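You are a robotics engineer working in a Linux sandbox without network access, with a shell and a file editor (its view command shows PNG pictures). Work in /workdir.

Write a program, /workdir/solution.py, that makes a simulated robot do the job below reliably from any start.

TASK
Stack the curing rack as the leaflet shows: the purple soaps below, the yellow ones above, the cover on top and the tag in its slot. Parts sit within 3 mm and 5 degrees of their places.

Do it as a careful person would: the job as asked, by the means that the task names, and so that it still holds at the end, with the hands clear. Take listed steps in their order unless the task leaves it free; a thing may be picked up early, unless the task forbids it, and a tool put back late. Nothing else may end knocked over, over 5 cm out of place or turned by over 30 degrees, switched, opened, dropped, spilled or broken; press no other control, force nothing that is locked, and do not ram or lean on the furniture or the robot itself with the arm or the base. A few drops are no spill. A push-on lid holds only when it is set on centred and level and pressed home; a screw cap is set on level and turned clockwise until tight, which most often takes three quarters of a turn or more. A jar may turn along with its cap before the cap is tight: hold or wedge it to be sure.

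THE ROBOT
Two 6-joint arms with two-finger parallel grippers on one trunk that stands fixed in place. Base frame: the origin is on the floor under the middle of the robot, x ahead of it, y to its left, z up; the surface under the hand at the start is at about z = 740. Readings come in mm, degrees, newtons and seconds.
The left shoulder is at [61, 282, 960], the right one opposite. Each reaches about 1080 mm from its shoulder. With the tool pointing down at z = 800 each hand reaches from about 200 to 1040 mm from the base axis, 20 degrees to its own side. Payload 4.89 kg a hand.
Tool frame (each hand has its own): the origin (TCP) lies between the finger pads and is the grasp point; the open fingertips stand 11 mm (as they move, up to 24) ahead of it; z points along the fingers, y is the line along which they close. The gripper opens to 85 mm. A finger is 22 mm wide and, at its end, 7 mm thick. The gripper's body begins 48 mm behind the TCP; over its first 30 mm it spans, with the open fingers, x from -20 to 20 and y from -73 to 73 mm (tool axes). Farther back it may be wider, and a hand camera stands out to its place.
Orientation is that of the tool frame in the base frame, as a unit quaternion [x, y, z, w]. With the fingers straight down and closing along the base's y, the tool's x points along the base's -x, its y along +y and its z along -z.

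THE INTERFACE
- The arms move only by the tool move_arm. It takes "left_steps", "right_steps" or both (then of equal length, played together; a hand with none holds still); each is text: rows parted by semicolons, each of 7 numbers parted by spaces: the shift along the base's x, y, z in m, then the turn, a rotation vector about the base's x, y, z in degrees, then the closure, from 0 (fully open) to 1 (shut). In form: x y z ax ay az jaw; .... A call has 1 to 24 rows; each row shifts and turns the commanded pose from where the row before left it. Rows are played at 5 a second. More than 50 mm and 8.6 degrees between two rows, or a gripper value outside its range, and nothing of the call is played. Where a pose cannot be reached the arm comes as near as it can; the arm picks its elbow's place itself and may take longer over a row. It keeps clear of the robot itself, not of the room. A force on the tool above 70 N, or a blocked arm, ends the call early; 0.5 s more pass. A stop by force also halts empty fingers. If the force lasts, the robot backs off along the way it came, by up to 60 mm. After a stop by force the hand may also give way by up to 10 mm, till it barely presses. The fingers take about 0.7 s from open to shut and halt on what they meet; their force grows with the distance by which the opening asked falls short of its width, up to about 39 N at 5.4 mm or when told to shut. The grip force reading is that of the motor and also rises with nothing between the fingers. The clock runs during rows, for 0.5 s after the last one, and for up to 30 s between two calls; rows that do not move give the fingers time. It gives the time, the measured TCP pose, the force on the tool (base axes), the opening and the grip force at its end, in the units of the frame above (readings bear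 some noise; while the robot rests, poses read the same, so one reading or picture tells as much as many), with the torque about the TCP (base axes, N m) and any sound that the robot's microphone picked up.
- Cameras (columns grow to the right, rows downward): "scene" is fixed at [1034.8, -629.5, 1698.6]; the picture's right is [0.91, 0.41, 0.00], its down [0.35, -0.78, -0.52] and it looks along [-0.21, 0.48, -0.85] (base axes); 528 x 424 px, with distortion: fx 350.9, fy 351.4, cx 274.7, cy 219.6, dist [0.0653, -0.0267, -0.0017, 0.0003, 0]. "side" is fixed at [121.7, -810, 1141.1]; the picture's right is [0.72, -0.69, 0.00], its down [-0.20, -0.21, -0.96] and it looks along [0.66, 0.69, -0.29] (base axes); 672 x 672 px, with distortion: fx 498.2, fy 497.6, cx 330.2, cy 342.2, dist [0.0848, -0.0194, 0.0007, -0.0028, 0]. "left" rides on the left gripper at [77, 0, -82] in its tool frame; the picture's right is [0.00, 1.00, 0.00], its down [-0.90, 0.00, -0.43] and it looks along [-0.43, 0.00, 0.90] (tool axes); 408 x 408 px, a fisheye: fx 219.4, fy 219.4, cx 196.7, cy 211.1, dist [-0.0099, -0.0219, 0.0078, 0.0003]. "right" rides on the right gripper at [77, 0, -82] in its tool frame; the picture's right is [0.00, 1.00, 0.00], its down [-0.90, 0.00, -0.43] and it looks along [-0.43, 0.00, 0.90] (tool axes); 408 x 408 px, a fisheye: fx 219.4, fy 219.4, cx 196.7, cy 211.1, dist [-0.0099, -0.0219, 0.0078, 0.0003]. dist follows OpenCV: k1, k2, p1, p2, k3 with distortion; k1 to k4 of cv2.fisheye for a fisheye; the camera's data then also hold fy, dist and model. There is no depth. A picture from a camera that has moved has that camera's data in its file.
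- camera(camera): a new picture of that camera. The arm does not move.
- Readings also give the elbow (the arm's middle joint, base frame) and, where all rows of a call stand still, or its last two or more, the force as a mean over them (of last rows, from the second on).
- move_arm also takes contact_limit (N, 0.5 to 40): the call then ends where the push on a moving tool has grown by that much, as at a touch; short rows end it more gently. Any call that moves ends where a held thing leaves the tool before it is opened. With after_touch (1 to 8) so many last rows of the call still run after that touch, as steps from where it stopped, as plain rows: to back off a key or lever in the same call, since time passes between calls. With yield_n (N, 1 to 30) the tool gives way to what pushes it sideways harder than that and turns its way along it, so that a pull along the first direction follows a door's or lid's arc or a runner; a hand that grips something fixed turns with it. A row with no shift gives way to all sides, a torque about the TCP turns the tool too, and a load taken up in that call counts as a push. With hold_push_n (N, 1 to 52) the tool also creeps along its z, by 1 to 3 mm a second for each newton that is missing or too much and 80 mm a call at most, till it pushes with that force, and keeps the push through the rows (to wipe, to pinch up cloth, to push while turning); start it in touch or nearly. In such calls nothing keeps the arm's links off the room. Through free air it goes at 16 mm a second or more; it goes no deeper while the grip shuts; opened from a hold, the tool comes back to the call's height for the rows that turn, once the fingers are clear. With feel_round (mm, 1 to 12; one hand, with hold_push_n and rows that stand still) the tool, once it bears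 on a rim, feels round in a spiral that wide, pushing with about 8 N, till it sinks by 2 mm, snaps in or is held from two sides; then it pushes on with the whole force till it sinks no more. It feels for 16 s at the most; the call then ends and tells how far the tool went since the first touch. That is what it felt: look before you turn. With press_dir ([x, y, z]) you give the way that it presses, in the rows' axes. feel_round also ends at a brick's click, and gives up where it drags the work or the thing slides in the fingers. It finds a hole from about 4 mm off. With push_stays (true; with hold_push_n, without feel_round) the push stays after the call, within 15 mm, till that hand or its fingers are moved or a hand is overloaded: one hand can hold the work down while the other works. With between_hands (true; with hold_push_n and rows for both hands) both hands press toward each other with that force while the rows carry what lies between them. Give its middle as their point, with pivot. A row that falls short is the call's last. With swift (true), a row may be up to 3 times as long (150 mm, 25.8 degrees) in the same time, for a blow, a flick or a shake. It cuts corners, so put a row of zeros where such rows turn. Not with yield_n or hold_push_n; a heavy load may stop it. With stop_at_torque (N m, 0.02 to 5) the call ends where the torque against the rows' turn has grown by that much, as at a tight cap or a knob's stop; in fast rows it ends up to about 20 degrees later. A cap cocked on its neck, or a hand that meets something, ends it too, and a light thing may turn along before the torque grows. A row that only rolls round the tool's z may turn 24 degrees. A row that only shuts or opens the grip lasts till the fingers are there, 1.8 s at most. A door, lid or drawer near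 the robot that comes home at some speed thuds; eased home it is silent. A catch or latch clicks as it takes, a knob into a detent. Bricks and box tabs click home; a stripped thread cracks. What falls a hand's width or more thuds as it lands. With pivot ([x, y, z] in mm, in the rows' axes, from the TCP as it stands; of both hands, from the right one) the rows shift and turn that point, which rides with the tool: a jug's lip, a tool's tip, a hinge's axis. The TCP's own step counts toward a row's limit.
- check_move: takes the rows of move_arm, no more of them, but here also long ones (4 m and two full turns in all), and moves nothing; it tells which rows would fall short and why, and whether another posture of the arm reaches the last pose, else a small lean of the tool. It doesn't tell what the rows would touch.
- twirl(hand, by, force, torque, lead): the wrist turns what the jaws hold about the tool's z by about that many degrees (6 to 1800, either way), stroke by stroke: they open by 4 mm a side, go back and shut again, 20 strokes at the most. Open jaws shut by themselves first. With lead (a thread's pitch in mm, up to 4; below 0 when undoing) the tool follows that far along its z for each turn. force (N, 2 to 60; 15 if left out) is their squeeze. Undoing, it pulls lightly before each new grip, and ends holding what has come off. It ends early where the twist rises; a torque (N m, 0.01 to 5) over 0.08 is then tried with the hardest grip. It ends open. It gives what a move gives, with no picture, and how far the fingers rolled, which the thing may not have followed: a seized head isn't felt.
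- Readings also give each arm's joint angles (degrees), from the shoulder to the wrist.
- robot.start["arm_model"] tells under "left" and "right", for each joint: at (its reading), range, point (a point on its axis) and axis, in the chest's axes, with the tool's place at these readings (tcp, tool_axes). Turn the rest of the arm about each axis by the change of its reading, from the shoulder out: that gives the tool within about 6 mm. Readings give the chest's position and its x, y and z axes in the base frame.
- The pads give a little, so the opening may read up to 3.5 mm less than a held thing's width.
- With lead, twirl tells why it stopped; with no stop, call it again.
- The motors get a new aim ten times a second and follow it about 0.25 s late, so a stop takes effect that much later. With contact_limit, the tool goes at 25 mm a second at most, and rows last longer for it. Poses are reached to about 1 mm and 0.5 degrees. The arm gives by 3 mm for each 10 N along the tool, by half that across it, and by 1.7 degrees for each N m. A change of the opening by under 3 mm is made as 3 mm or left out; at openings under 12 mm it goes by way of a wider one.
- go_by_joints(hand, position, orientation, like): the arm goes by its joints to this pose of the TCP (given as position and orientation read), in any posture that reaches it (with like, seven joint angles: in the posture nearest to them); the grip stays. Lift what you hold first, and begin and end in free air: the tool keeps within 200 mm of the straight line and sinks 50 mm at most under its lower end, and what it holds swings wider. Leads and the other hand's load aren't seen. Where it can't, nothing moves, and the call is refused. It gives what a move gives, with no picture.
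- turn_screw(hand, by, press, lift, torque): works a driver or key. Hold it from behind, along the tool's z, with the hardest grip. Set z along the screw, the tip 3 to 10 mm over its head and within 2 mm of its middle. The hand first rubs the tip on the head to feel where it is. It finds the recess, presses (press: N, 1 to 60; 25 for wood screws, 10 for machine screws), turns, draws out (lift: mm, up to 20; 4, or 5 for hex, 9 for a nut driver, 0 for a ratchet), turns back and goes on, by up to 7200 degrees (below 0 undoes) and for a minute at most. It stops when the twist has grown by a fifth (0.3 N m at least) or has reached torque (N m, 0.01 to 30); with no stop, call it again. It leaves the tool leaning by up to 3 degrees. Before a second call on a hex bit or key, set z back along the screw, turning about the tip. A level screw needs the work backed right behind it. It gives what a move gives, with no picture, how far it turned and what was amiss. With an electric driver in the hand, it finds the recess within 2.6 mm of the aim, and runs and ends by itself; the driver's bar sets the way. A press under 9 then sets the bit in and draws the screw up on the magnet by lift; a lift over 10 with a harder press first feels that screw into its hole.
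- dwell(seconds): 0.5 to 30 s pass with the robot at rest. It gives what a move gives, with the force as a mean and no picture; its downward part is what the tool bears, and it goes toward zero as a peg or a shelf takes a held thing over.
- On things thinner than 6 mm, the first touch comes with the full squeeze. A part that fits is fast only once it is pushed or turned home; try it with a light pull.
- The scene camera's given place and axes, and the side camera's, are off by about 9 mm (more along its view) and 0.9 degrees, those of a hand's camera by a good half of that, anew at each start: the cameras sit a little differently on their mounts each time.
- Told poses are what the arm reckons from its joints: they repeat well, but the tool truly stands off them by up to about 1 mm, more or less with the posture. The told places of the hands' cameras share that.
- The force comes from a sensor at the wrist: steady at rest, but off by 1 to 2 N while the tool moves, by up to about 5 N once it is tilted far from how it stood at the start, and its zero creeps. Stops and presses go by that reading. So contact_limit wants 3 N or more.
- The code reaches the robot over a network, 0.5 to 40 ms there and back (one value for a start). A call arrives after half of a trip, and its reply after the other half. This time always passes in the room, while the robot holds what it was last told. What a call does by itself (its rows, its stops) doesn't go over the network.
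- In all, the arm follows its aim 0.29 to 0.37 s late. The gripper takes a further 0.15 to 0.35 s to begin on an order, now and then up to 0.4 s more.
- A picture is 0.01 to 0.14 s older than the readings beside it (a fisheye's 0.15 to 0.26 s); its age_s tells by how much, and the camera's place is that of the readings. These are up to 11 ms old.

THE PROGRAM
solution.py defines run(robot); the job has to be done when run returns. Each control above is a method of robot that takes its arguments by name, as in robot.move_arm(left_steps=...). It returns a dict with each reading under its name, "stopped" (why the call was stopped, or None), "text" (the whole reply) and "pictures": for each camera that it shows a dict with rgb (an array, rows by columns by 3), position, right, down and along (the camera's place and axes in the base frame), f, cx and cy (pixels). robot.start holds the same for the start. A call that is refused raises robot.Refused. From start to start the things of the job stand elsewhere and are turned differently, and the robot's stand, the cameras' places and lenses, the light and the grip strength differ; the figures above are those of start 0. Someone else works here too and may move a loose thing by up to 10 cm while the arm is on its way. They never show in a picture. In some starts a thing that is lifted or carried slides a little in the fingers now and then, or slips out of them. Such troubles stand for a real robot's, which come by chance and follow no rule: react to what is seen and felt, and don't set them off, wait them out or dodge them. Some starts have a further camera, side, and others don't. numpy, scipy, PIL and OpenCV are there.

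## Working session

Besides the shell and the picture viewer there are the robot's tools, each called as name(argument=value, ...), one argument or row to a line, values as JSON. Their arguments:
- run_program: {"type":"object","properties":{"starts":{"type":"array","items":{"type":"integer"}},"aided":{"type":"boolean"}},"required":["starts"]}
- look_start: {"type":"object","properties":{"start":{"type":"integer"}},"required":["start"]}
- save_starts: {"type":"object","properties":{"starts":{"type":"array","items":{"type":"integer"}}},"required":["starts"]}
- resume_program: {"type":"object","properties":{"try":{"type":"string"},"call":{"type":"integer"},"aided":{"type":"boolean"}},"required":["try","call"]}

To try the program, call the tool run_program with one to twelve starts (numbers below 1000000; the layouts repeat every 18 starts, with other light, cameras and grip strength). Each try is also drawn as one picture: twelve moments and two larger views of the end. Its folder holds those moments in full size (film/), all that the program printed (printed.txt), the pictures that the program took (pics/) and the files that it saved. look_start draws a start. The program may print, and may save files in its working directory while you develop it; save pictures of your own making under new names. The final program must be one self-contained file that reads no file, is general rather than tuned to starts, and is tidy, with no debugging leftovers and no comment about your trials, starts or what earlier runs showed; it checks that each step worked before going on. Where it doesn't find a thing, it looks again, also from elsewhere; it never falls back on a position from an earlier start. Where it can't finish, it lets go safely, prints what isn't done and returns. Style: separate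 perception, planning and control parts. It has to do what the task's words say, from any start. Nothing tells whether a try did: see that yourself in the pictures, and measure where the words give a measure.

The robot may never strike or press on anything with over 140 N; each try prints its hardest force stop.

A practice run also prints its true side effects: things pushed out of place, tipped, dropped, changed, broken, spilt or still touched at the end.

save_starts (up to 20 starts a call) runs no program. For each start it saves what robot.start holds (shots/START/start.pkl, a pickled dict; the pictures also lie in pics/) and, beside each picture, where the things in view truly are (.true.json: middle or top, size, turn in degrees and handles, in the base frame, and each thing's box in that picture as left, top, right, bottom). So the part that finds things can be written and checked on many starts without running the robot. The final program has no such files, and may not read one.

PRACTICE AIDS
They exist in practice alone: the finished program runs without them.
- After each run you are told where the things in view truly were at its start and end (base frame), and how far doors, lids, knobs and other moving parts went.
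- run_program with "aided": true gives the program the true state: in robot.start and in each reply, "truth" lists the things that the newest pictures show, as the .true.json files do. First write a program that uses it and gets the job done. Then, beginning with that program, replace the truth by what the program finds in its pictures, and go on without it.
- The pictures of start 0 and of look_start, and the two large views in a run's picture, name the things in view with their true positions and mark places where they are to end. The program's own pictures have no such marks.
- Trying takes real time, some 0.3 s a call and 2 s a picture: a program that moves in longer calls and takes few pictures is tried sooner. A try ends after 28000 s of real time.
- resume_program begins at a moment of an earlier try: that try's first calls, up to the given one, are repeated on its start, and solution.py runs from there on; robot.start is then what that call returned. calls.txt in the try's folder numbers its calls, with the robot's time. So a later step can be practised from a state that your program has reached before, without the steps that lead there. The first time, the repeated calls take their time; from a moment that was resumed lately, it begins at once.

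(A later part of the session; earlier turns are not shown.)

```bash
cd /workdir && sed -n 400,725p src/30_perception.py
```

```text
    for stance in shape.stances:
        scene = Scene([Part(shape, stance)])
        inside, beside = apply(stance, shape.inside), apply(stance, shape.beside)
        inside = inside[scene.cast(above, inside)[1] == shape.key]
        depth, colour, _ = scene.cast(above, beside)
        beside = beside[((colour != shape.key) | (depth > norm(beside - above))) & (beside[:, 2] > 3)]
        whole = 360 if shape is BASE else 1 if shape is POST and stance[2, 2] > 0.9 else 180
        yaws = np.arange(0, whole, 4 if shape in DECKS else 10)
        found += [(score, pose @ stance)
                  for score, pose in volume.matches(shape.key, inside - 3 * Z, beside - 3 * Z, yaws, 30, 10)]
    found.sort(key=lambda match: -match[0])
    return [pose for score, pose in found if score > max(0.04, 0.35 * found[0][0])]


class Surplus:
    """What views show of a colour beyond what the known parts account for."""

    def __init__(self, views, known, colour):
        scene, self.layers = Scene(known), []
        for view in views:
            rays, size = view.rays(2), view.tones.shape[1::-1]
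            depth, met, _ = scene.cast(view.eye, view.eye + rays.reshape(-1, 3))
            depth, met = (cv2.resize(image.reshape(rays.shape[:2]).astype(np.float32), size,
                                     interpolation=cv2.INTER_NEAREST) for image in (depth, met == colour))
            shown = view.colours[colour]
            weight = view.open_area * (1 - shown * cv2.dilate(met, np.ones((5, 5))))
            self.layers.append((view, np.dstack([2 * shown - 1, weight, depth])))

    def near(self, point, count=8):
        """The same, from those views only that show a point from nearest."""
        few = copy.copy(self)
        showing = [layer for layer in self.layers if layer[0].covers(point[None])[0]]
        few.layers = sorted(showing, key=lambda layer: norm(layer[0].eye - point))[:count]
        return few

    def at(self, points):
        """From -1 where the views agree that the colour is not at a point, to 1 where they agree that it is."""
        votes, total = -0.3, 0.6
        for view, layer in self.layers:
            vote, weight, depth = np.moveaxis(sample(layer, view.project(points)), -1, 0)
            distance = norm(points - view.eye)
            weight = weight * (distance < depth + 2) * ramp(-distance, -650, -450)
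            votes, total = votes + weight * vote, total + weight
        return np.broadcast_to(votes / total, points.shape[:-1])


def tumbled_proposals(shape, surplus, mat, spots=4):
    """Poses, at any height and slant, that fit a kind of part into the largest surpluses of its colour."""
    grid = np.stack(np.meshgrid(np.arange(-260, 400, 8), np.arange(-620, 620, 8), np.arange(-8, 250, 8),
                                indexing="ij"), -1)
    grid = apply(mat.pose, grid)
    values = np.maximum(surplus.at(grid), 0)
    grid, values = grid[values > 0], values[values > 0]
    dice, found, reach = np.random.default_rng(0), [], 0.6 * shape.size.max()
    for _ in range(spots):
        if values.sum() < 2:
            break
        centres = grid[dice.choice(len(grid), 200, p=values / values.sum())]
        spot = max(centres, key=lambda centre: values @ (norm(grid - centre) < 20))
        inside = norm(grid - spot) < reach
        anchors = dice.choice(grid[inside], 6000, p=values[inside] / values[inside].sum())
        found += settle(shape, surplus.near(spot), anchors, dice)
        grid, values = grid[~inside], values[~inside]
    return [pose for score, pose in sorted(found, key=lambda match: -match[0]) if score > 0]


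def settle(shape, surplus, anchors, dice):
    """The best few unlike poses, as (score, pose), from a random search that begins at points of the part."""
    inside, beside = shape.inside[:50], shape.beside[:30]

    def scores(positions, turns):
        values = surplus.at(positions[..., None, :] + np.concatenate([inside, beside]) @ np.swapaxes(turns, -1, -2))
        return values[..., :len(inside)].mean(-1) - 0.3 * (values[..., len(inside):].mean(-1) - 1) / 2

    turns = Rotation.from_quat(dice.normal(size=(len(anchors), 4)) * ((0.3, 0.3, 1, 1) if shape in DECKS else 1))
    positions, turns = anchors - turns.apply(dice.choice(inside, len(anchors))), turns.as_matrix()
    for count, width in ((120, 8.0), (60, 6.0), (40, 4.0), (30, 3.0), (30, 2.0), (30, 1.5), (30, 1.0)):
        best = np.argsort(-scores(positions, turns))[:count]
        steps = width * dice.normal(size=(count, 30, 6)) * (np.arange(30) > 0)[:, None]
        spins = Rotation.from_rotvec(steps[..., 3:].reshape(-1, 3) * 2.5 / shape.size.max()).as_matrix()
        positions, turns = positions[best, None] + steps[..., :3], spins.reshape(count, 30, 3, 3) @ turns[best, None]
        best = np.arange(count), scores(positions, turns).argmax(1)
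        positions, turns = positions[best], turns[best]
    kept = []
    for score, pose in sorted(zip(scores(positions, turns), map(frame, positions, turns)), key=lambda m: -m[0]):
        if all(max(misfit(Part(shape, pose), other)) > 12 for _, other in kept):
            kept.append((score, pose))
    return kept[:4]


def best_views(part, views, count=6):
    """The views in which a part looks largest."""
    def area(view):
        eye = apply(inverse(part.pose), view.eye)
        return np.abs(eye) @ (1 / part.shape.size) / norm(eye) ** 3

    showing = [view for view in views if view.covers(apply(part.pose, part.shape.inside[:40])).mean() > 0.4]
    return sorted(showing, key=area, reverse=True)[:count]


class Sighting(namedtuple("Sighting", "shape pose edges colour count")):
    """A fitted pose, and how well the part's edges and its colour bear it out."""

    @property
    def merit(self):
        return self.edges + self.colour / 2

    @property
    def convincing(self):
        return self.merit > 0.85 or (self.edges > (0.3 if self.shape is TAG else 0.52) and self.colour > 0.2)

    @property
    def plausible(self):
        """Whether it is good enough for a part that was expected just there; the tag's edge shows little colour."""
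        return self.convincing or (self.edges > 0.3 and self.colour > 0.6) or (self.shape is TAG and self.edges > 0.45)


def sight(part, views, others, spread, axes=np.eye(3)):
    """Fits a part to views, from where it is believed to be and by a wider search, and keeps the better."""
    if not views:
        return Sighting(part.shape, part.pose, 0.0, 0.0, 0)
    others = [other for other in others if other is not part]
    sightings = []
    for search_ in (False, True):
        pose, share, count = fit(part, views, others, spread, axes, search_)
        if part.shape is POST:
            pose = moved(part.pose, pose[:3, 3] - part.position, np.degrees(cross(part.pose[:3, 2], pose[:3, 2])))
        sightings.append(Sighting(part.shape, pose, share, likeness(Part(part.shape, pose), views, others), count))
    return max(sightings, key=lambda sighting: sighting.merit)


def resting_spread(shape):
    """How far a part may rest from a level pose that is roughly right."""
    tilt = 6.0 if shape in SOAPS else 1.5
    return (4, 4, 4, tilt, tilt, 3.0 if shape in DECKS else 6.0)


def search(shape, wanted, volume, views, known):
    """Looks for so many parts of a kind that are not among the known ones."""
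    def free(part, others, overlap):
        return part.hull().gap(Boxes.join(other.hull() for other in others), 1.0) > -overlap

    waiting, found = [Part(shape, pose) for pose in proposals(shape, volume)], []
    for _ in range(6):
        alike = [other for other in known + found if other.shape is shape]
        waiting = [part for part in waiting if free(part, alike, 8.0)]
        batch, waiting = waiting[:wanted + 2], waiting[wanted + 2:]
        sightings = []
        for part in batch:
            chosen = best_views(part, views)
            part.pose = sight(part, chosen, known + found, resting_spread(shape)).pose
            sightings.append(sight(part, chosen, known + found, resting_spread(shape)))
        for sighting in sorted((s for s in sightings if s.convincing), key=lambda s: -s.merit):
            part = Part(shape, sighting.pose)
            if len(found) < wanted and free(part, known + found, 3.0):
                found.append(part)
        if len(found) == wanted:
            break
    return found


def sight_tumbled(part, views, others):
    """Fits a part that may lie at any slant, from a rough pose."""
    for spread in (4.0, 2.5, 1.5):
        slant = 100 * spread / part.shape.size.max()
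        seen = sight(part, best_views(part, views), others, (spread, spread, spread, slant, slant, slant))
        part = Part(part.shape, seen.pose)
    return seen


def sight_at_rest(part, views, others, mat):
    """Fits a loose part; it is taken to lie level on the mat unless the views speak against that."""
    views, others = best_views(part, views), [other for other in others if other is not part]
    free = sight(part, views, others, np.array(resting_spread(part.shape)) / 2)
    axis = free.pose[:3, np.abs(free.pose[2, :3]).argmax()]
    level_ = moved(free.pose, spin=np.degrees(cross(axis * np.sign(axis[2]), Z)))
    level_ = moved(level_, (mat.position[2] - part.shape.hull.at(level_).corners()[:, 2].min()) * Z)
    flat = sight(Part(part.shape, level_), views, others, (2, 2, 0.1, 0.02, 0.02, 2))
    return flat if flat.merit > free.merit - (0.2 if part.shape is TAG else 0.06) else free


def sight_near(part, view, others, doubt):
    """Fits a loose part in a near view; it lies as level as believed unless the view clearly speaks against that."""
    seen = sight(part, [view], others, (doubt, doubt, 0.5, 0.3, 0.3, 1.2 * doubt))
    if seen.edges > 0.7 or part.shape is TAG:
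        return seen
    aslant = sight(part, [view], others, (doubt, doubt, 2, 3, 3, 1.2 * doubt))
    return aslant if aslant.edges > seen.edges + 0.2 else seen


def sight_in_hand(part, view, others):
    """Fits a held part, which can slide and swing between the pads; a soap can also sit cocked there.

    One view tells little of small slides, so the part is taken to lie as believed unless it clearly doesn't.
    """
    axes, others = view.tool[:3, :3], [other for other in others if other is not part]
    _, share, count = fit(part, [view], others, (0.6, 1.0, 0.6, 0.4, 0.3, 0.4), axes, search=False)
    still = Sighting(part.shape, part.pose, share, likeness(part, [view], others), count)
    if still.edges > 0.78:
        return still
    slid, turns = sight(part, [view], others, (5, 1.0, 5, 0.4, 1.0, 0.4), axes), Y
    if part.shape is not POST:
        swung = sight(part, [view], others, (5, 1.0, 5, 0.4, 6.0, 0.4), axes)
        slid = swung if swung.edges > slid.edges + 0.05 else slid
    if part.shape in SOAPS:
        cocked = sight(part, [view], others, (3, 1.0, 3, 2.5, 1.0, 2.5), axes)
        slid, turns = (cocked, np.ones(3)) if cocked.edges > slid.edges + 0.2 else (slid, turns)
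    shift, spin = (axes.T @ change for change in difference(part.pose, slid.pose))
    slid = slid._replace(pose=moved(part.pose, axes @ (shift * (1, 0, 1)), axes @ (spin * turns)))
    corners = part.shape.hull.corners()
    stride = norm(view.project(apply(slid.pose, corners)) - view.project(apply(part.pose, corners))).max()
    return slid if slid.edges > max(0.45, still.edges + 0.22) and stride > 2.5 else still


def stands_of(parts):
    """The holders that upright posts and an upright tag come in."""
    return [Part(HOLDERS[part.shape], part.pose @ (np.eye(4) if part.pose[2, 2] > 0 else HALF_TURNS[0]))
            for part in parts if part.shape in HOLDERS and abs(part.pose[2, 2]) > 0.95]


def orient_tag(tag, views, mat):
    """Turns the tag's pose so that its z points to the printed side, and its x away from the robot or down."""
    if tag.pose[2, 2] < 0.95:
        line = np.array([(0, y, z) for y in range(-28, 29, 2) for z in range(7, 17, 2)])
        upper, lower = (sum(sample(view.tones, view.project(apply(tag.pose, side * line))).mean()
                            for view in best_views(tag, views, 3)) for side in (1, -1))
        tag.pose = tag.pose @ (HALF_TURNS[0] if lower > upper else np.eye(4))
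    if tag.pose[:3, 0] @ (mat.pose[:3, 0] - 3 * Z) < 0:
        tag.pose = tag.pose @ HALF_TURNS[2]


def misfit(part, pose):
    """How far a part is from a pose, in mm and in degrees, whichever of its like sides is up."""
    if part.shape is POST:
        angle = np.degrees(np.arccos(min(1.0, abs(part.pose[:3, 2] @ pose[:3, 2]))))
    else:
        angle = min(norm(difference(part.pose, pose @ alike)[1]) for alike in part.shape.alike)
    return norm(part.position - pose[:3, 3]), angle


def astray(part, pose, doubt=0.0):
    """Whether a pose, measured with so many mm of doubt, lies too far from the place where a part belongs."""
    distance, angle = misfit(part, pose)
    return distance > 2.8 + doubt or angle > 4.5


def volume_over(bench, views, floor=0.0):
    return Volume(views, bench.mat.pose @ frame((60, 0, floor)), (330, 620), np.arange(-6, 97, 6), 3.0, 650)


def follow_mat(bench, views):
    """Fits the mat to near views of it."""
    mat, pose = bench.mat, find_mat(views)
    mat.pose = mat.pose if pose is None else pose
    for spread in (12, 3):
        mat.pose = fit(mat, views[:12], [], (spread, spread, 1e-3, 1e-3, 1e-3, spread / 6)).pose


def follow_rack(bench, views):
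    """Fits the rack by its top deck, and searches for it nearby if it has been moved."""
    deck = bench.top_deck()
    believed = deck.pose

    def fitted(pose):
        bench.shift(deck, min((pose @ alike for alike in deck.shape.alike),
                              key=lambda twin: norm(difference(believed, twin)[1])))
        for spread in (4, 1.5):
            seen = sight(deck, best_views(deck, views), bench.things(), (spread, spread, 0.5, 0.05, 0.05, spread / 2))
            bench.shift(deck, seen.pose)
        return seen

    best = fitted(believed)
    if not best.convincing:
        volume = volume_over(bench, views, believed[2, 3] - bench.mat.position[2])
        near = [pose for pose in proposals(deck.shape, volume) if norm(pose[:3, 3] - believed[:3, 3]) < 200]
        best = max([best] + [fitted(pose) for pose in near[:6]], key=lambda seen: seen.merit)
    bench.shift(deck, best.pose if best.convincing else believed)


def review_seats(bench, views, seats):
    """Empties those of the seats whose parts the views clearly show astray or gone, and returns them."""
    emptied = []
    for seat in seats:
        part, others = bench.seated[seat], bench.things(without=[bench.seated[seat]])
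        showing = best_views(part, views)
        if not showing:
            continue
        still = fit(part, showing, others, (0.8, 0.8, 0.5, 0.8, 0.8, 0.8), search=False)
        seen = sight(part, showing, others, (3, 3, 3, 3, 3, 3))
        if seen.convincing and seen.count > 100 and seen.edges > still.share + 0.2 and astray(part, seen.pose, 2.0):
            part.pose = seen.pose
            del bench.seated[seat]
        elif gone(part, showing, others) and still.share < 0.5:
            bench.forget(part)
        emptied += [] if seat in bench.seated else [seat]
    return emptied


def take_stock(bench, views):
    """Brings what is believed into line with the views, and searches for the parts that are lacking."""
    if bench.base:
        follow_rack(bench, views)
        review_seats(bench, views, bench.open_seats())
    for part in bench.loose():
        seen = sight_at_rest(part, views, bench.things(), bench.mat)
        part.pose = seen.pose
        if not seen.convincing:
            bench.forget(part)
    lacking, new = bench.lacking(), []
    volume = volume_over(bench, views) if lacking else None
    for shape, count in lacking.items():
        found = search(shape, count, volume, views, bench.parts)
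        bench.parts += found
        new += found
    for part in new:
        part.pose = sight_at_rest(part, views, bench.things() + stands_of(new), bench.mat).pose
    for tag in bench.loose(TAG):
        orient_tag(tag, views, bench.mat)
    bench.stands += [stand for stand in stands_of(new)
                     if all(norm(stand.position - other.position) > 15 for other in bench.stands)]
```

```bash
cd /workdir && cat src/40_planning.py
```

```text
# ======================================================================================
# Planning: viewpoints, ways, grasps and the moves that bring a part to its place
# ======================================================================================

class Space:
    """The room that one arm has among the obstacles, with what it carries (in the tool frame)."""

    LINK_MARGIN = 12.0

    def __init__(self, kinematics, obstacles, hand, load=None):
        self.kinematics, self.obstacles, self.hand, self.load = kinematics, obstacles, hand, load

    def gap(self, tool, enough=15.0):
        """The least distance from the obstacles, up to `enough`."""
        moving = [self.hand.at(tool), self.kinematics.links(tool, self.kinematics.posture(tool)).grown(self.LINK_MARGIN)]
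        if self.load is not None:
            moving.append(self.load.at(tool))
        return Boxes.join(moving).gap(self.obstacles, enough)

    def shaft_gap(self, tool, enough):
        """The least gap at a pose and on the straight way up from it."""
        least = enough
        for rise in (0, 30, 60):
            least = least if least < 0 else self.gap(moved(tool, rise * lifting_way(tool)), least)
        return least

    def inward(self, point):
        return unit((self.kinematics.shoulder - point) * (1, 1, 0))

    def raised(self, tool, height):
        """The pose at no less than a height, drawn in or pushed out as far as the arm's reach demands."""
        pose = moved(tool, max(0.0, height - tool[2, 3]) * Z)
        wrist, angles, _, _ = self.kinematics.posture(pose)
        least = min(6.0, self.kinematics.posture(tool).ease) - 1e-6
        easier = self.inward(wrist) * np.sign(norm(wrist - self.kinematics.shoulder) - 550)
        for distance in range(0, 300, 10):
            pose = self.kinematics.tool(wrist + distance * easier, angles, pose[2, 3])
            if self.kinematics.posture(pose).ease >= least:
                break
        return pose

    def leg(self, start, end):
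        """Poses from one to another, with the wrist on a straight line and its angles changing evenly."""
        a, b = self.kinematics.posture(start), self.kinematics.posture(end)
        travel = max(norm(b.wrist - a.wrist), norm(end[:3, 3] - start[:3, 3]))
        count = int(np.ceil(max(travel / 20, np.abs(b.angles - a.angles).sum() / 4) - 0.01))
        return [self.kinematics.tool(a.wrist + s * (b.wrist - a.wrist), a.angles + s * (b.angles - a.angles),
                                     start[2, 3] + s * (end[2, 3] - start[2, 3]))
                for s in np.linspace(0, 1, count + 1)[1:]]

    def above(self, tool, height):
        """The height of the TCP at which the hand and its load are all above a height."""
        carried = Boxes.join([self.hand] + ([] if self.load is None else [self.load]))
        return height + tool[2, 3] - carried.at(tool).corners()[:, 2].min()

    def hover(self, tool, height):
        """A pose over another, or a little short of it, with the hand and its load above a height and in the clear."""
        lowest = self.above(tool, height)
        poses = (self.raised(moved(tool, back * self.inward(tool[:3, 3])), lowest + rise)
                 for back in (0, 50, 100) for rise in range(0, 150, 10))
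        return next((pose for pose in poses if self.gap(pose) >= 15), self.raised(tool, lowest))

    def way(self, start, goal, floor):
        """The lowest free way from pose to pose as a list of legs, or None; a long one stays above the floor."""
        at_start, at_goal = self.gap(start), self.gap(goal)
        low, ease = min(start[2, 3], goal[2, 3]), min(0.0, self.kinematics.posture(start).ease) - 3
        if norm((goal - start)[:2, 3]) > 80:
            low = max(low, self.above(start, floor), self.above(goal, floor))
        for wanted, rise in itertools.product((15.0, 6.0), range(0, 330, 30)):
            corners = [start, self.raised(start, low + rise), self.raised(goal, low + rise), goal]
            legs = [self.leg(a, b) for a, b in zip(corners, corners[1:])]
            needed = np.minimum(wanted, (at_start, wanted, at_goal)) - 0.5
            if all(self.kinematics.posture(pose).ease > ease and self.gap(pose) >= least
                   for n in (1, 0, 2) for pose, least in zip(legs[n], itertools.repeat(needed[n]))):
                return [leg for leg in legs if leg]
        return None

    def effort(self, start, goal):
        a, b = self.kinematics.posture(start), self.kinematics.posture(goal)
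        return norm(b.wrist - a.wrist) / 400 + np.abs(b.angles - a.angles).sum() / 150


def looking(eye, target, twist):
    """The pose of a tool whose camera, from a place, has a target in the clear above the fingers."""
    pointing = unit(target - eye)
    closing = unit(cross(pointing, turn(twist * Z) @ -X))
    axes = tool_axes(closing, pointing)
    return frame(eye - axes @ CAMERA_ON_TOOL[:3, 3], axes)


def viewpoint(space, now, eye, target, twists=range(-180, 180, 30), stray=200):
    """A free pose from which to look at a target, with the camera as near to a place as can be."""
    for drawn_in, rise in sorted(itertools.product(range(0, stray + 1, 40), (0, 50, 100)), key=sum):
        poses = [looking(eye + drawn_in * space.inward(eye) + rise * Z, target, twist) for twist in twists]
        for pose in sorted(poses, key=lambda p: space.effort(now, p)):
            if space.kinematics.posture(pose).ease > 8 and space.gap(pose, 30) >= 30:
                return pose
    return None


def parking(kinematics, bench):
    """The pose, drawn back from the bench and clear of the furniture, in which an idle arm waits."""
    space = Space(kinematics, bench.obstacles(), gripper(round(FULL_OPENING)))
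    poses = [kinematics.tool(kinematics.shoulder + turn(angle * Z) @ (reach, kinematics.offset, 0), (0, 0, 0), 1030)
             for angle in range(-20, 21, 10) for reach in (400, 480)]
    return max(poses, key=lambda pose: (space.gap(pose, 60), norm(pose[:3, 3] - bench.mat.position)))


Grasp = namedtuple("Grasp", "pose width cost")
MAKESHIFT = 3.0  # the cost of a grasp that is only good for fetching a part nearer


def grasps_round(shape, closing, width, spots, tilts, depths, cost=0.0):
    """Grasps that close along one axis of a part, tilted about it, with the fingertips so deep past a spot."""
    down = -Z if closing[2] == 0 else -Y
    for (rank, spot), tilt, (shallow, depth), side in itertools.product(
            enumerate(spots), tilts, enumerate(depths), (1, -1)):
        pointing = turn(tilt * closing) @ down
        pose = frame(spot + (depth - fingertip(width)) * pointing, tool_axes(side * closing, pointing))
        if Boxes.join([fingers(round(width + 8))[2:], PALM, COLLAR, HAND_CAMERA]).at(pose).gap(shape.hull, 3) > 2:
            yield Grasp(pose, width, cost + 0.35 * rank + 0.25 * shallow)


def distinct(shape, grasps):
    """The grasps without those that a symmetry of the part turns into one another."""
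    kept = []
    for grasp in sorted(grasps, key=lambda g: g.cost):
        twins = np.array([alike @ grasp.pose for alike in shape.alike])
        if all(np.abs(twins - other.pose).max((1, 2)).min() > 0.01 for other in kept):
            kept.append(grasp)
    return kept


@functools.lru_cache(maxsize=None)
def grasps_of(shape):
    tilts, origin = range(-45, 46, 15), np.zeros(3)
    if shape in SOAPS:
        quarter = (0, 15, 25, 35, 45, 55, 65, 75, 90)
        families = [(Y, 26.0, [origin], quarter, (0, -8)),
                    (X, 80.0, [origin, 12 * Z], quarter, (7, 0, -6), 0.4),
                    (Z, 58.0, [origin, 18 * X, -18 * X], quarter[:6], (7, 0, -6), 0.4)]
    elif shape is POST:
        families = [(Y, 20.0, [22 * Z, 6 * Z], (0, 15, 30, 45, 55, 70, 90), (14, 6, 0))]
    elif shape is TAG:
        families = [(X, 2.0, [2 * Z], tilts, (0, -5))]
        families += [(Y, 75.0, [-4.5 * Z], [-np.degrees(tilt)], [(1 - 11 * np.cos(tilt)) / np.sin(tilt)], 2.0)
                     for tilt in np.radians((35, 45, 55, 90))]
    elif shape is TRAY:
        families = [(X, 25.5, [38.75 * X + 10 * Z], tilts, (6, 3, 0, -3)),
                    (Y, 24.0, [118 * Y + 12 * Z], tilts, (6, 3, 0), MAKESHIFT)]
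    else:
        families = [(X, 18.0, [36 * Z], tilts, (6, 3, 0, -3)), (Y, 79.0, [36 * Z], tilts, (6, 3, 0), 0.6)]
    grasps = itertools.chain(*(grasps_round(shape, *family) for family in families))
    return distinct(shape, [grasp for grasp in grasps
                            if fingers(round(grasp.width + 8))[:2].at(grasp.pose).gap(shape.hull, 3) > 2])


def clear_opening(grasp, play):
    """The opening at which the fingers pass a part with so much play a side."""
    return min(FULL_OPENING, max(grasp.width + 2 * play, 14.0))


def lifting_way(tool):
    """Up, as nearly as the fingers can go without sweeping sideways."""
    return unit(Z - tool[2, 1] * tool[:3, 1])


def clear_of(part, tool, margin):
    """The pose from which a tool comes down on a part: its fingertips so far above the part's top."""
    up = lifting_way(tool)
    rise = (part.hull().corners() @ up).max() - (fingers(0)[:2].at(tool).corners() @ up).min()
    return moved(tool, (rise + margin) * up)


def lifted(tool):
    """Where a tool stands once it has lifted a part off its place."""
    return moved(tool, 30 * lifting_way(tool))


def over_part(space, bench, part, tool):
    """The pose from which a hand first looks at the part that it is to take."""
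    return space.hover(tool, max(part.top + 45, bench.safe_height()))


def over_seat(space, bench, seat, tool):
    """The pose from which a loaded hand first looks at the rack; it holds a deck aside, to see past it."""
    aside = -150 * bench.base.pose[:3, 0] if seat.shape in DECKS else np.zeros(3)
    return space.hover(moved(tool, aside), max(member.top for member in bench.rack()) + 20)


def probes(shape, pose):
    """Rounds of sideways offsets to try in turn till a part goes in at a pose.

    With each comes a leeway: how high the part may seem to stop, having slid unseen in the fingers, and yet be in.
    """
    if shape is TAG:
        rings = [[(0, 1.1), (0, -1.1), (2, 0), (-2, 0), (0, 2.2), (0, -2.2)],
                 [*itertools.product((2, -2), (1.1, -1.1)), *((0, 1.1 * n) for n in (3, -3, 4, -4, 5, -5))]]
        leeways = (7.0, 7.0, 7.0)
    elif shape in SOAPS:
        rings = [[(0, 2.5), (0, -2.5)], [(0, 5), (0, -5), *itertools.product((4, -4), (0, 2.5, -2.5))]]
        leeways = (3.0, 3.0, 5.0)
    else:
        rings = [[radius * turn(stride * n * Z)[:2, 0] for n in range(count)]
                 for radius, stride, count in ((1.0, 144, 5), (2.0, 135, 8))]
        leeways = (5.0, 5.0, 5.0)
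    return [([pose[:3, :2] @ offset for offset in [(0, 0), *ring]], leeway)
            for ring, leeway in zip(([], *rings), leeways)]


Hold = namedtuple("Hold", "hand grasp tool opening cost pose")
Pair = namedtuple("Pair", "cost pick place")
Move = namedtuple("Move", "part pick place seat")


class Planner:
    """Chooses hands and grasps. A hold is a grasp of one hand on a part that rests in some pose."""

    LEAST_GAP = 1.5
    HOVER = 35.0
    EASY = 6.0  # the cost up to which a move is made without looking for a better one
    STOP = 2.0  # the cost of setting a part down on its way

    def __init__(self, bench, kinematics, hands, failed=()):
        self.bench, self.kinematics, self.hands, self.failed = bench, kinematics, hands, failed
        self.parking = {hand: parking(arm, bench) for hand, arm in kinematics.items()}
        self.known, self.barred = {}, []

    def obstacles(self, hand, without):
        idle = [arm.body(self.parking[other]) for other, arm in self.kinematics.items() if other != hand]
        return Boxes.join([self.bench.obstacles(without), *idle])

    def holds(self, part, pose, plays):
        """For each hand and grasp, the best free hold on a part in a pose, unless it is like a barred one.

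        `plays` gives the cost of each play that may be left beside the pads, the widest first.
        """
        def allowed(hold):
            return not any(hold.hand == old.hand and norm((hold.pose - old.pose)[:3, 3]) < 1
                           and np.abs(hold.tool - old.tool)[:3, :3].max() < 0.1 for old in self.barred)

        request = (part, pose.tobytes(), *plays)
        if request not in self.known:
            self.known[request] = {(hand, number): hold for hand in self.hands
                                   for number, hold in self._holds_of(hand, part, pose, plays)}
        return {key: hold for key, hold in self.known[request].items() if allowed(hold)}

    def _holds_of(self, hand, part, pose, plays):
        """Yields numbers of grasps with holds for them; a later hold for a number is a better one."""
        kinematics, obstacles, turns = self.kinematics[hand], self.obstacles(hand, [part]), part.shape.alike
        if part.shape is POST:
            turns = [alike @ frame(rotation=turn(angle * Z)) for alike in turns for angle in range(0, 360, 15)]
        spared = 3.0 * lies_thin(part.shape, pose) * Z
        for number, grasp in enumerate(grasps_of(part.shape)):
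            tools = [tool for tool in (pose @ alike @ grasp.pose for alike in turns)
                     if tool[2, 2] < -0.35 and abs(tool[2, 1]) < 0.45]
            least = np.inf
            for strain, n in sorted((self._strain(kinematics, tool), n) for n, tool in enumerate(tools)):
                if strain >= least:
                    break
                opening, risk = self._room(kinematics, obstacles, grasp, moved(tools[n], spared), plays)
                if strain + risk < least:
                    least = strain + risk
                    yield number, Hold(hand, grasp, tools[n], opening, least, pose)

    def _room(self, kinematics, obstacles, grasp, tool, plays):
        """The widest opening for which there is room round a grasp, and a cost for how tight that room is."""
        for play, cost in plays.items():
            opening = clear_opening(grasp, play)
            hand = gripper(round(grasp.width), round(opening))
            gap = Space(kinematics, obstacles, hand).shaft_gap(tool, 6.0)
            if gap >= self.LEAST_GAP:
                berth = Space(kinematics, FURNITURE.at(self.bench.mat.pose), hand).gap(tool, 20.0)
                return opening, cost + 0.12 * (6.0 - gap) + 0.15 * (20.0 - berth)
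        return None, np.inf

    def _strain(self, kinematics, tool):
        """What a pose and the hover above it ask of an arm; infinite where it can't take them."""
        posture = kinematics.posture(tool)
        if posture.ease < 2:
            return np.inf
        ease = min(posture.ease, kinematics.posture(moved(tool, self.HOVER * Z)).ease)
        if ease < 0:
            return np.inf
        tilt = np.degrees(np.arccos(np.clip(-tool[2, 2], -1, 1)))
        return (tilt / 50) ** 2 + max(0.0, 14 - ease) / 7 + abs(posture.angles[2]) / 400

    def picks(self, part):
        """The holds on a part where it rests; those like the ones that have failed cost more."""
        def penalty(hold):
            return sum(2.0 if old.grasp is hold.grasp else 1.2 for old in self.failed
                       if old.hand == hold.hand and old.grasp.width == hold.grasp.width
                       and norm((old.pose - hold.pose)[:3, 3]) < 10 and old.tool[:3, 2] @ hold.tool[:3, 2] > 0.9)

        return {key: hold._replace(cost=hold.cost + penalty(hold))
                for key, hold in self.holds(part, part.pose, {7.0: 0.0, 4.0: 0.5, 2.0: 3.5}).items()}

    def places(self, part, pose):
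        """The holds with which a part can be seated in a pose."""
        return {key: hold for key, hold in self.holds(part, pose, {4.0: 0.0}).items() if hold.grasp.cost < MAKESHIFT}

    def stops(self, part, pose):
        """The holds with which a part can be set down in a pose and taken up again."""
        return self.holds(part, pose, {7.0: 0.0})

    @staticmethod
    def pair(picks, places):
        """The cheapest pick and place with the same hand and grasp."""
        pairs = [Pair(picks[key].cost + places[key].cost + picks[key].grasp.cost, picks[key], places[key])
                 for key in sorted(picks.keys() & places.keys())]
        return min(pairs, key=lambda pair: pair.cost, default=Pair(np.inf, None, None))

    def next_move(self, seats):
        """The next move towards filling one of the seats for which the arm has free ways, or None."""
        for _ in range(40):
            move = self._choose(seats)
            blocked = move and self._blocked(move)
            if not blocked:
                return move
            self.barred.append(blocked)
        return None

    def _blocked(self, move):
        """The hold of a move that the arm can't get to from its parking pose, or back from; else None."""
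        bench, (part, pick, place, seat) = self.bench, move
        kinematics, home = self.kinematics[pick.hand], self.parking[pick.hand]
        wide, narrow = (Space(kinematics, self.obstacles(pick.hand, []), gripper(round(opening)))
                        for opening in (FULL_OPENING, pick.opening))
        loaded = Space(kinematics, self.obstacles(pick.hand, [part]), gripper(round(pick.grasp.width)),
                       part.shape.hull.at(inverse(pick.tool) @ part.pose))
        first, last = over_part(wide, bench, part, pick.tool), moved(place.tool, 30 * Z)
        third = over_seat(loaded, bench, seat, place.tool) if seat else last
        trips = [(pick, wide, home, first), (pick, narrow, first, clear_of(part, pick.tool, 8)),
                 (pick, loaded, lifted(pick.tool), home), (place, loaded, home, third), (place, loaded, third, last)]
        return next((hold for hold, space, start, goal in trips
                     if space.way(start, goal, bench.safe_height()) is None), None)

    def _choose(self, seats):
        """The cheapest move towards filling one of the seats. What lies on a deck is taken first."""
        parts = self.bench.loose(seats[0].shape)
        for part in self.bench.clutter():
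            move = self._fill([part], seats) if part in parts else None
            move = move or self._set_aside(part)
            if move:
                return move
        return (self._fill(parts, seats) or self._unblock(parts, seats)) if parts else None

    def _fill(self, parts, seats):
        """The best move of one of the parts straight into a seat, or to a stop on the way there."""
        picks = {part: self.picks(part) for part in parts}
        places = {seat: self.places(parts[0], self.bench.place_of(seat)) for seat in seats}
        least, best = np.inf, None
        for part, seat in itertools.product(parts, seats):
            cost, pick, place = self.pair(picks[part], places[seat])
            cost += norm(part.position - self.bench.place_of(seat)[:3, 3]) / 500
            if cost < least:
                least, best = cost, Move(part, pick, place, seat)
        places = [holds for holds in places.values() if holds]
        takeable = [part for part in parts if picks[part] and places]
        for part in sorted(takeable, key=lambda part: min(hold.cost for hold in picks[part].values())):
            if least < self.EASY + self.STOP * (best is not None and best.seat is None):
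                break
            cost, first = self._regrasp(part, picks[part], places)
            if cost < least:
                least, best = cost, Move(part, first.pick, first.place, None)
        return best

    def _regrasp(self, part, picks, places):
        """The cost of the best route to a seat by way of one or two stops, and the pair of holds that begins it."""
        reached, onward, best = [], [], (np.inf, None)
        for number, poses in enumerate(self.resting_places(part)):
            for there in (self.stops(part, pose) for pose in poses):
                first, last = self.pair(picks, there), min(self.pair(there, holds).cost for holds in places)
                reached += [(first, there, last)] if first.pick else []
                onward += [(there, last)] if last < np.inf else []
            routes = [(first.cost + last + self.STOP, first) for first, _, last in reached]
            if number >= 2:
                routes += [(first.cost + self.pair(here, there).cost + last + 2.5 * self.STOP, first)
                           for (first, here, _), (there, last) in itertools.product(reached, onward)]
            best = min(routes + [best], key=lambda route: route[0])
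            if best[0] < (self.EASY + self.STOP if number < 2 else np.inf):
                break
        return best

    def _set_aside(self, part, avoided=()):
        """A move of a part to an open place, far from the avoided ones."""
        picks = self.picks(part)
        for poses in self.resting_places(part, avoided) if picks else []:
            best = min((self.pair(picks, self.stops(part, pose)) for pose in poses), key=lambda pair: pair.cost)
            if best.pick:
                return Move(part, best.pick, best.place, None)
        return None

    def _unblock(self, parts, seats):
        """A move that takes away the loose thing which keeps the hands most from the parts, or from the seats."""
        def options(without):
            planner = copy.copy(self)
            planner.bench, planner.known = copy.copy(self.bench), {}
            planner.bench.parts = [part for part in self.bench.parts if part is not without]
            return np.array([sum(len(planner.picks(part)) for part in parts),
                             sum(len(planner.places(parts[0], self.bench.place_of(seat))) for seat in seats)])

        wanted = parts + [Part(seat.shape, self.bench.place_of(seat)) for seat in seats]
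        hulls, now = Boxes.join(part.hull() for part in wanted), options(None)
        gains = {other: (options(other) - now)[now.argmin()]
                 for other in self.bench.loose() if other.hull().gap(hulls, 120) < 120}
        blockers = sorted((other for other in gains if gains[other] > 0), key=lambda other: -gains[other])
        return next(filter(None, (self._set_aside(other, wanted) for other in blockers)), None)

    def resting_places(self, part, avoided=()):
        """Groups of poses in which a part could be set down: empty holders, then open spots; the handiest first."""
        bench, mat = self.bench, self.bench.mat.pose
        others = Boxes.join([bench.obstacles(without=[part])[2:],
                             *(other.hull().grown(70) for other in avoided if other is not part)])
        for stand in bench.stands:
            if stand.shape is HOLDERS.get(part.shape) and all(
                    norm(other.position - stand.position) > (110 if other in avoided else 15) for other in bench.parts):
                yield [stand.pose]
        stances = part.shape.stances[1:] if part.shape in HOLDERS else part.shape.stances[:2]
        yaws = range(0, 360 if part.shape is TAG else 180, 30)
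        half = min(0.4 * norm(part.shape.size[:2]), 70)
        spots = []
        for x, y in itertools.product(range(-140, 141, 35), range(-560, 561, 35)):
            spot = mat @ frame((x, y, 0 if abs(y) < MAT_HALF[1] else -MAT_THICKNESS))
            room = Boxes.spanning([span(half, half, (1, 60))]).at(spot).gap(others, 50)
            way = norm(spot[:3, 3] - bench.base.position) + norm(spot[:3, 3] - part.position) / 2
            spots += [(way - 6 * room, spot)] if room > 12 else []
        taken = []
        for _, spot in sorted(spots, key=lambda entry: entry[0]):
            if len(taken) < 12 and all(norm(spot[:3, 3] - other) > 65 for other in taken):
                poses = [spot @ frame(rotation=turn(yaw * Z)) @ stance for stance in stances for yaw in yaws]
                poses = [pose for pose in poses if self._rests(part.shape.hull.at(pose), others)]
                if poses:
                    taken.append(spot[:3, 3])
                    yield poses

    def _rests(self, hull, others):
        """Whether a hull lies firmly on the mat or wholly beside one of its ends, and clear of other things."""
        corners = apply(inverse(self.bench.mat.pose), hull.corners())[:, :2]
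        core = 0.6 * corners + 0.4 * corners.mean(0)
        firm = (np.abs(core) < MAT_HALF).all() or (np.abs(np.abs(corners) - (0, 525)) < (190, 85)).all()
        return firm and hull.gap(others, 12) >= 12
```

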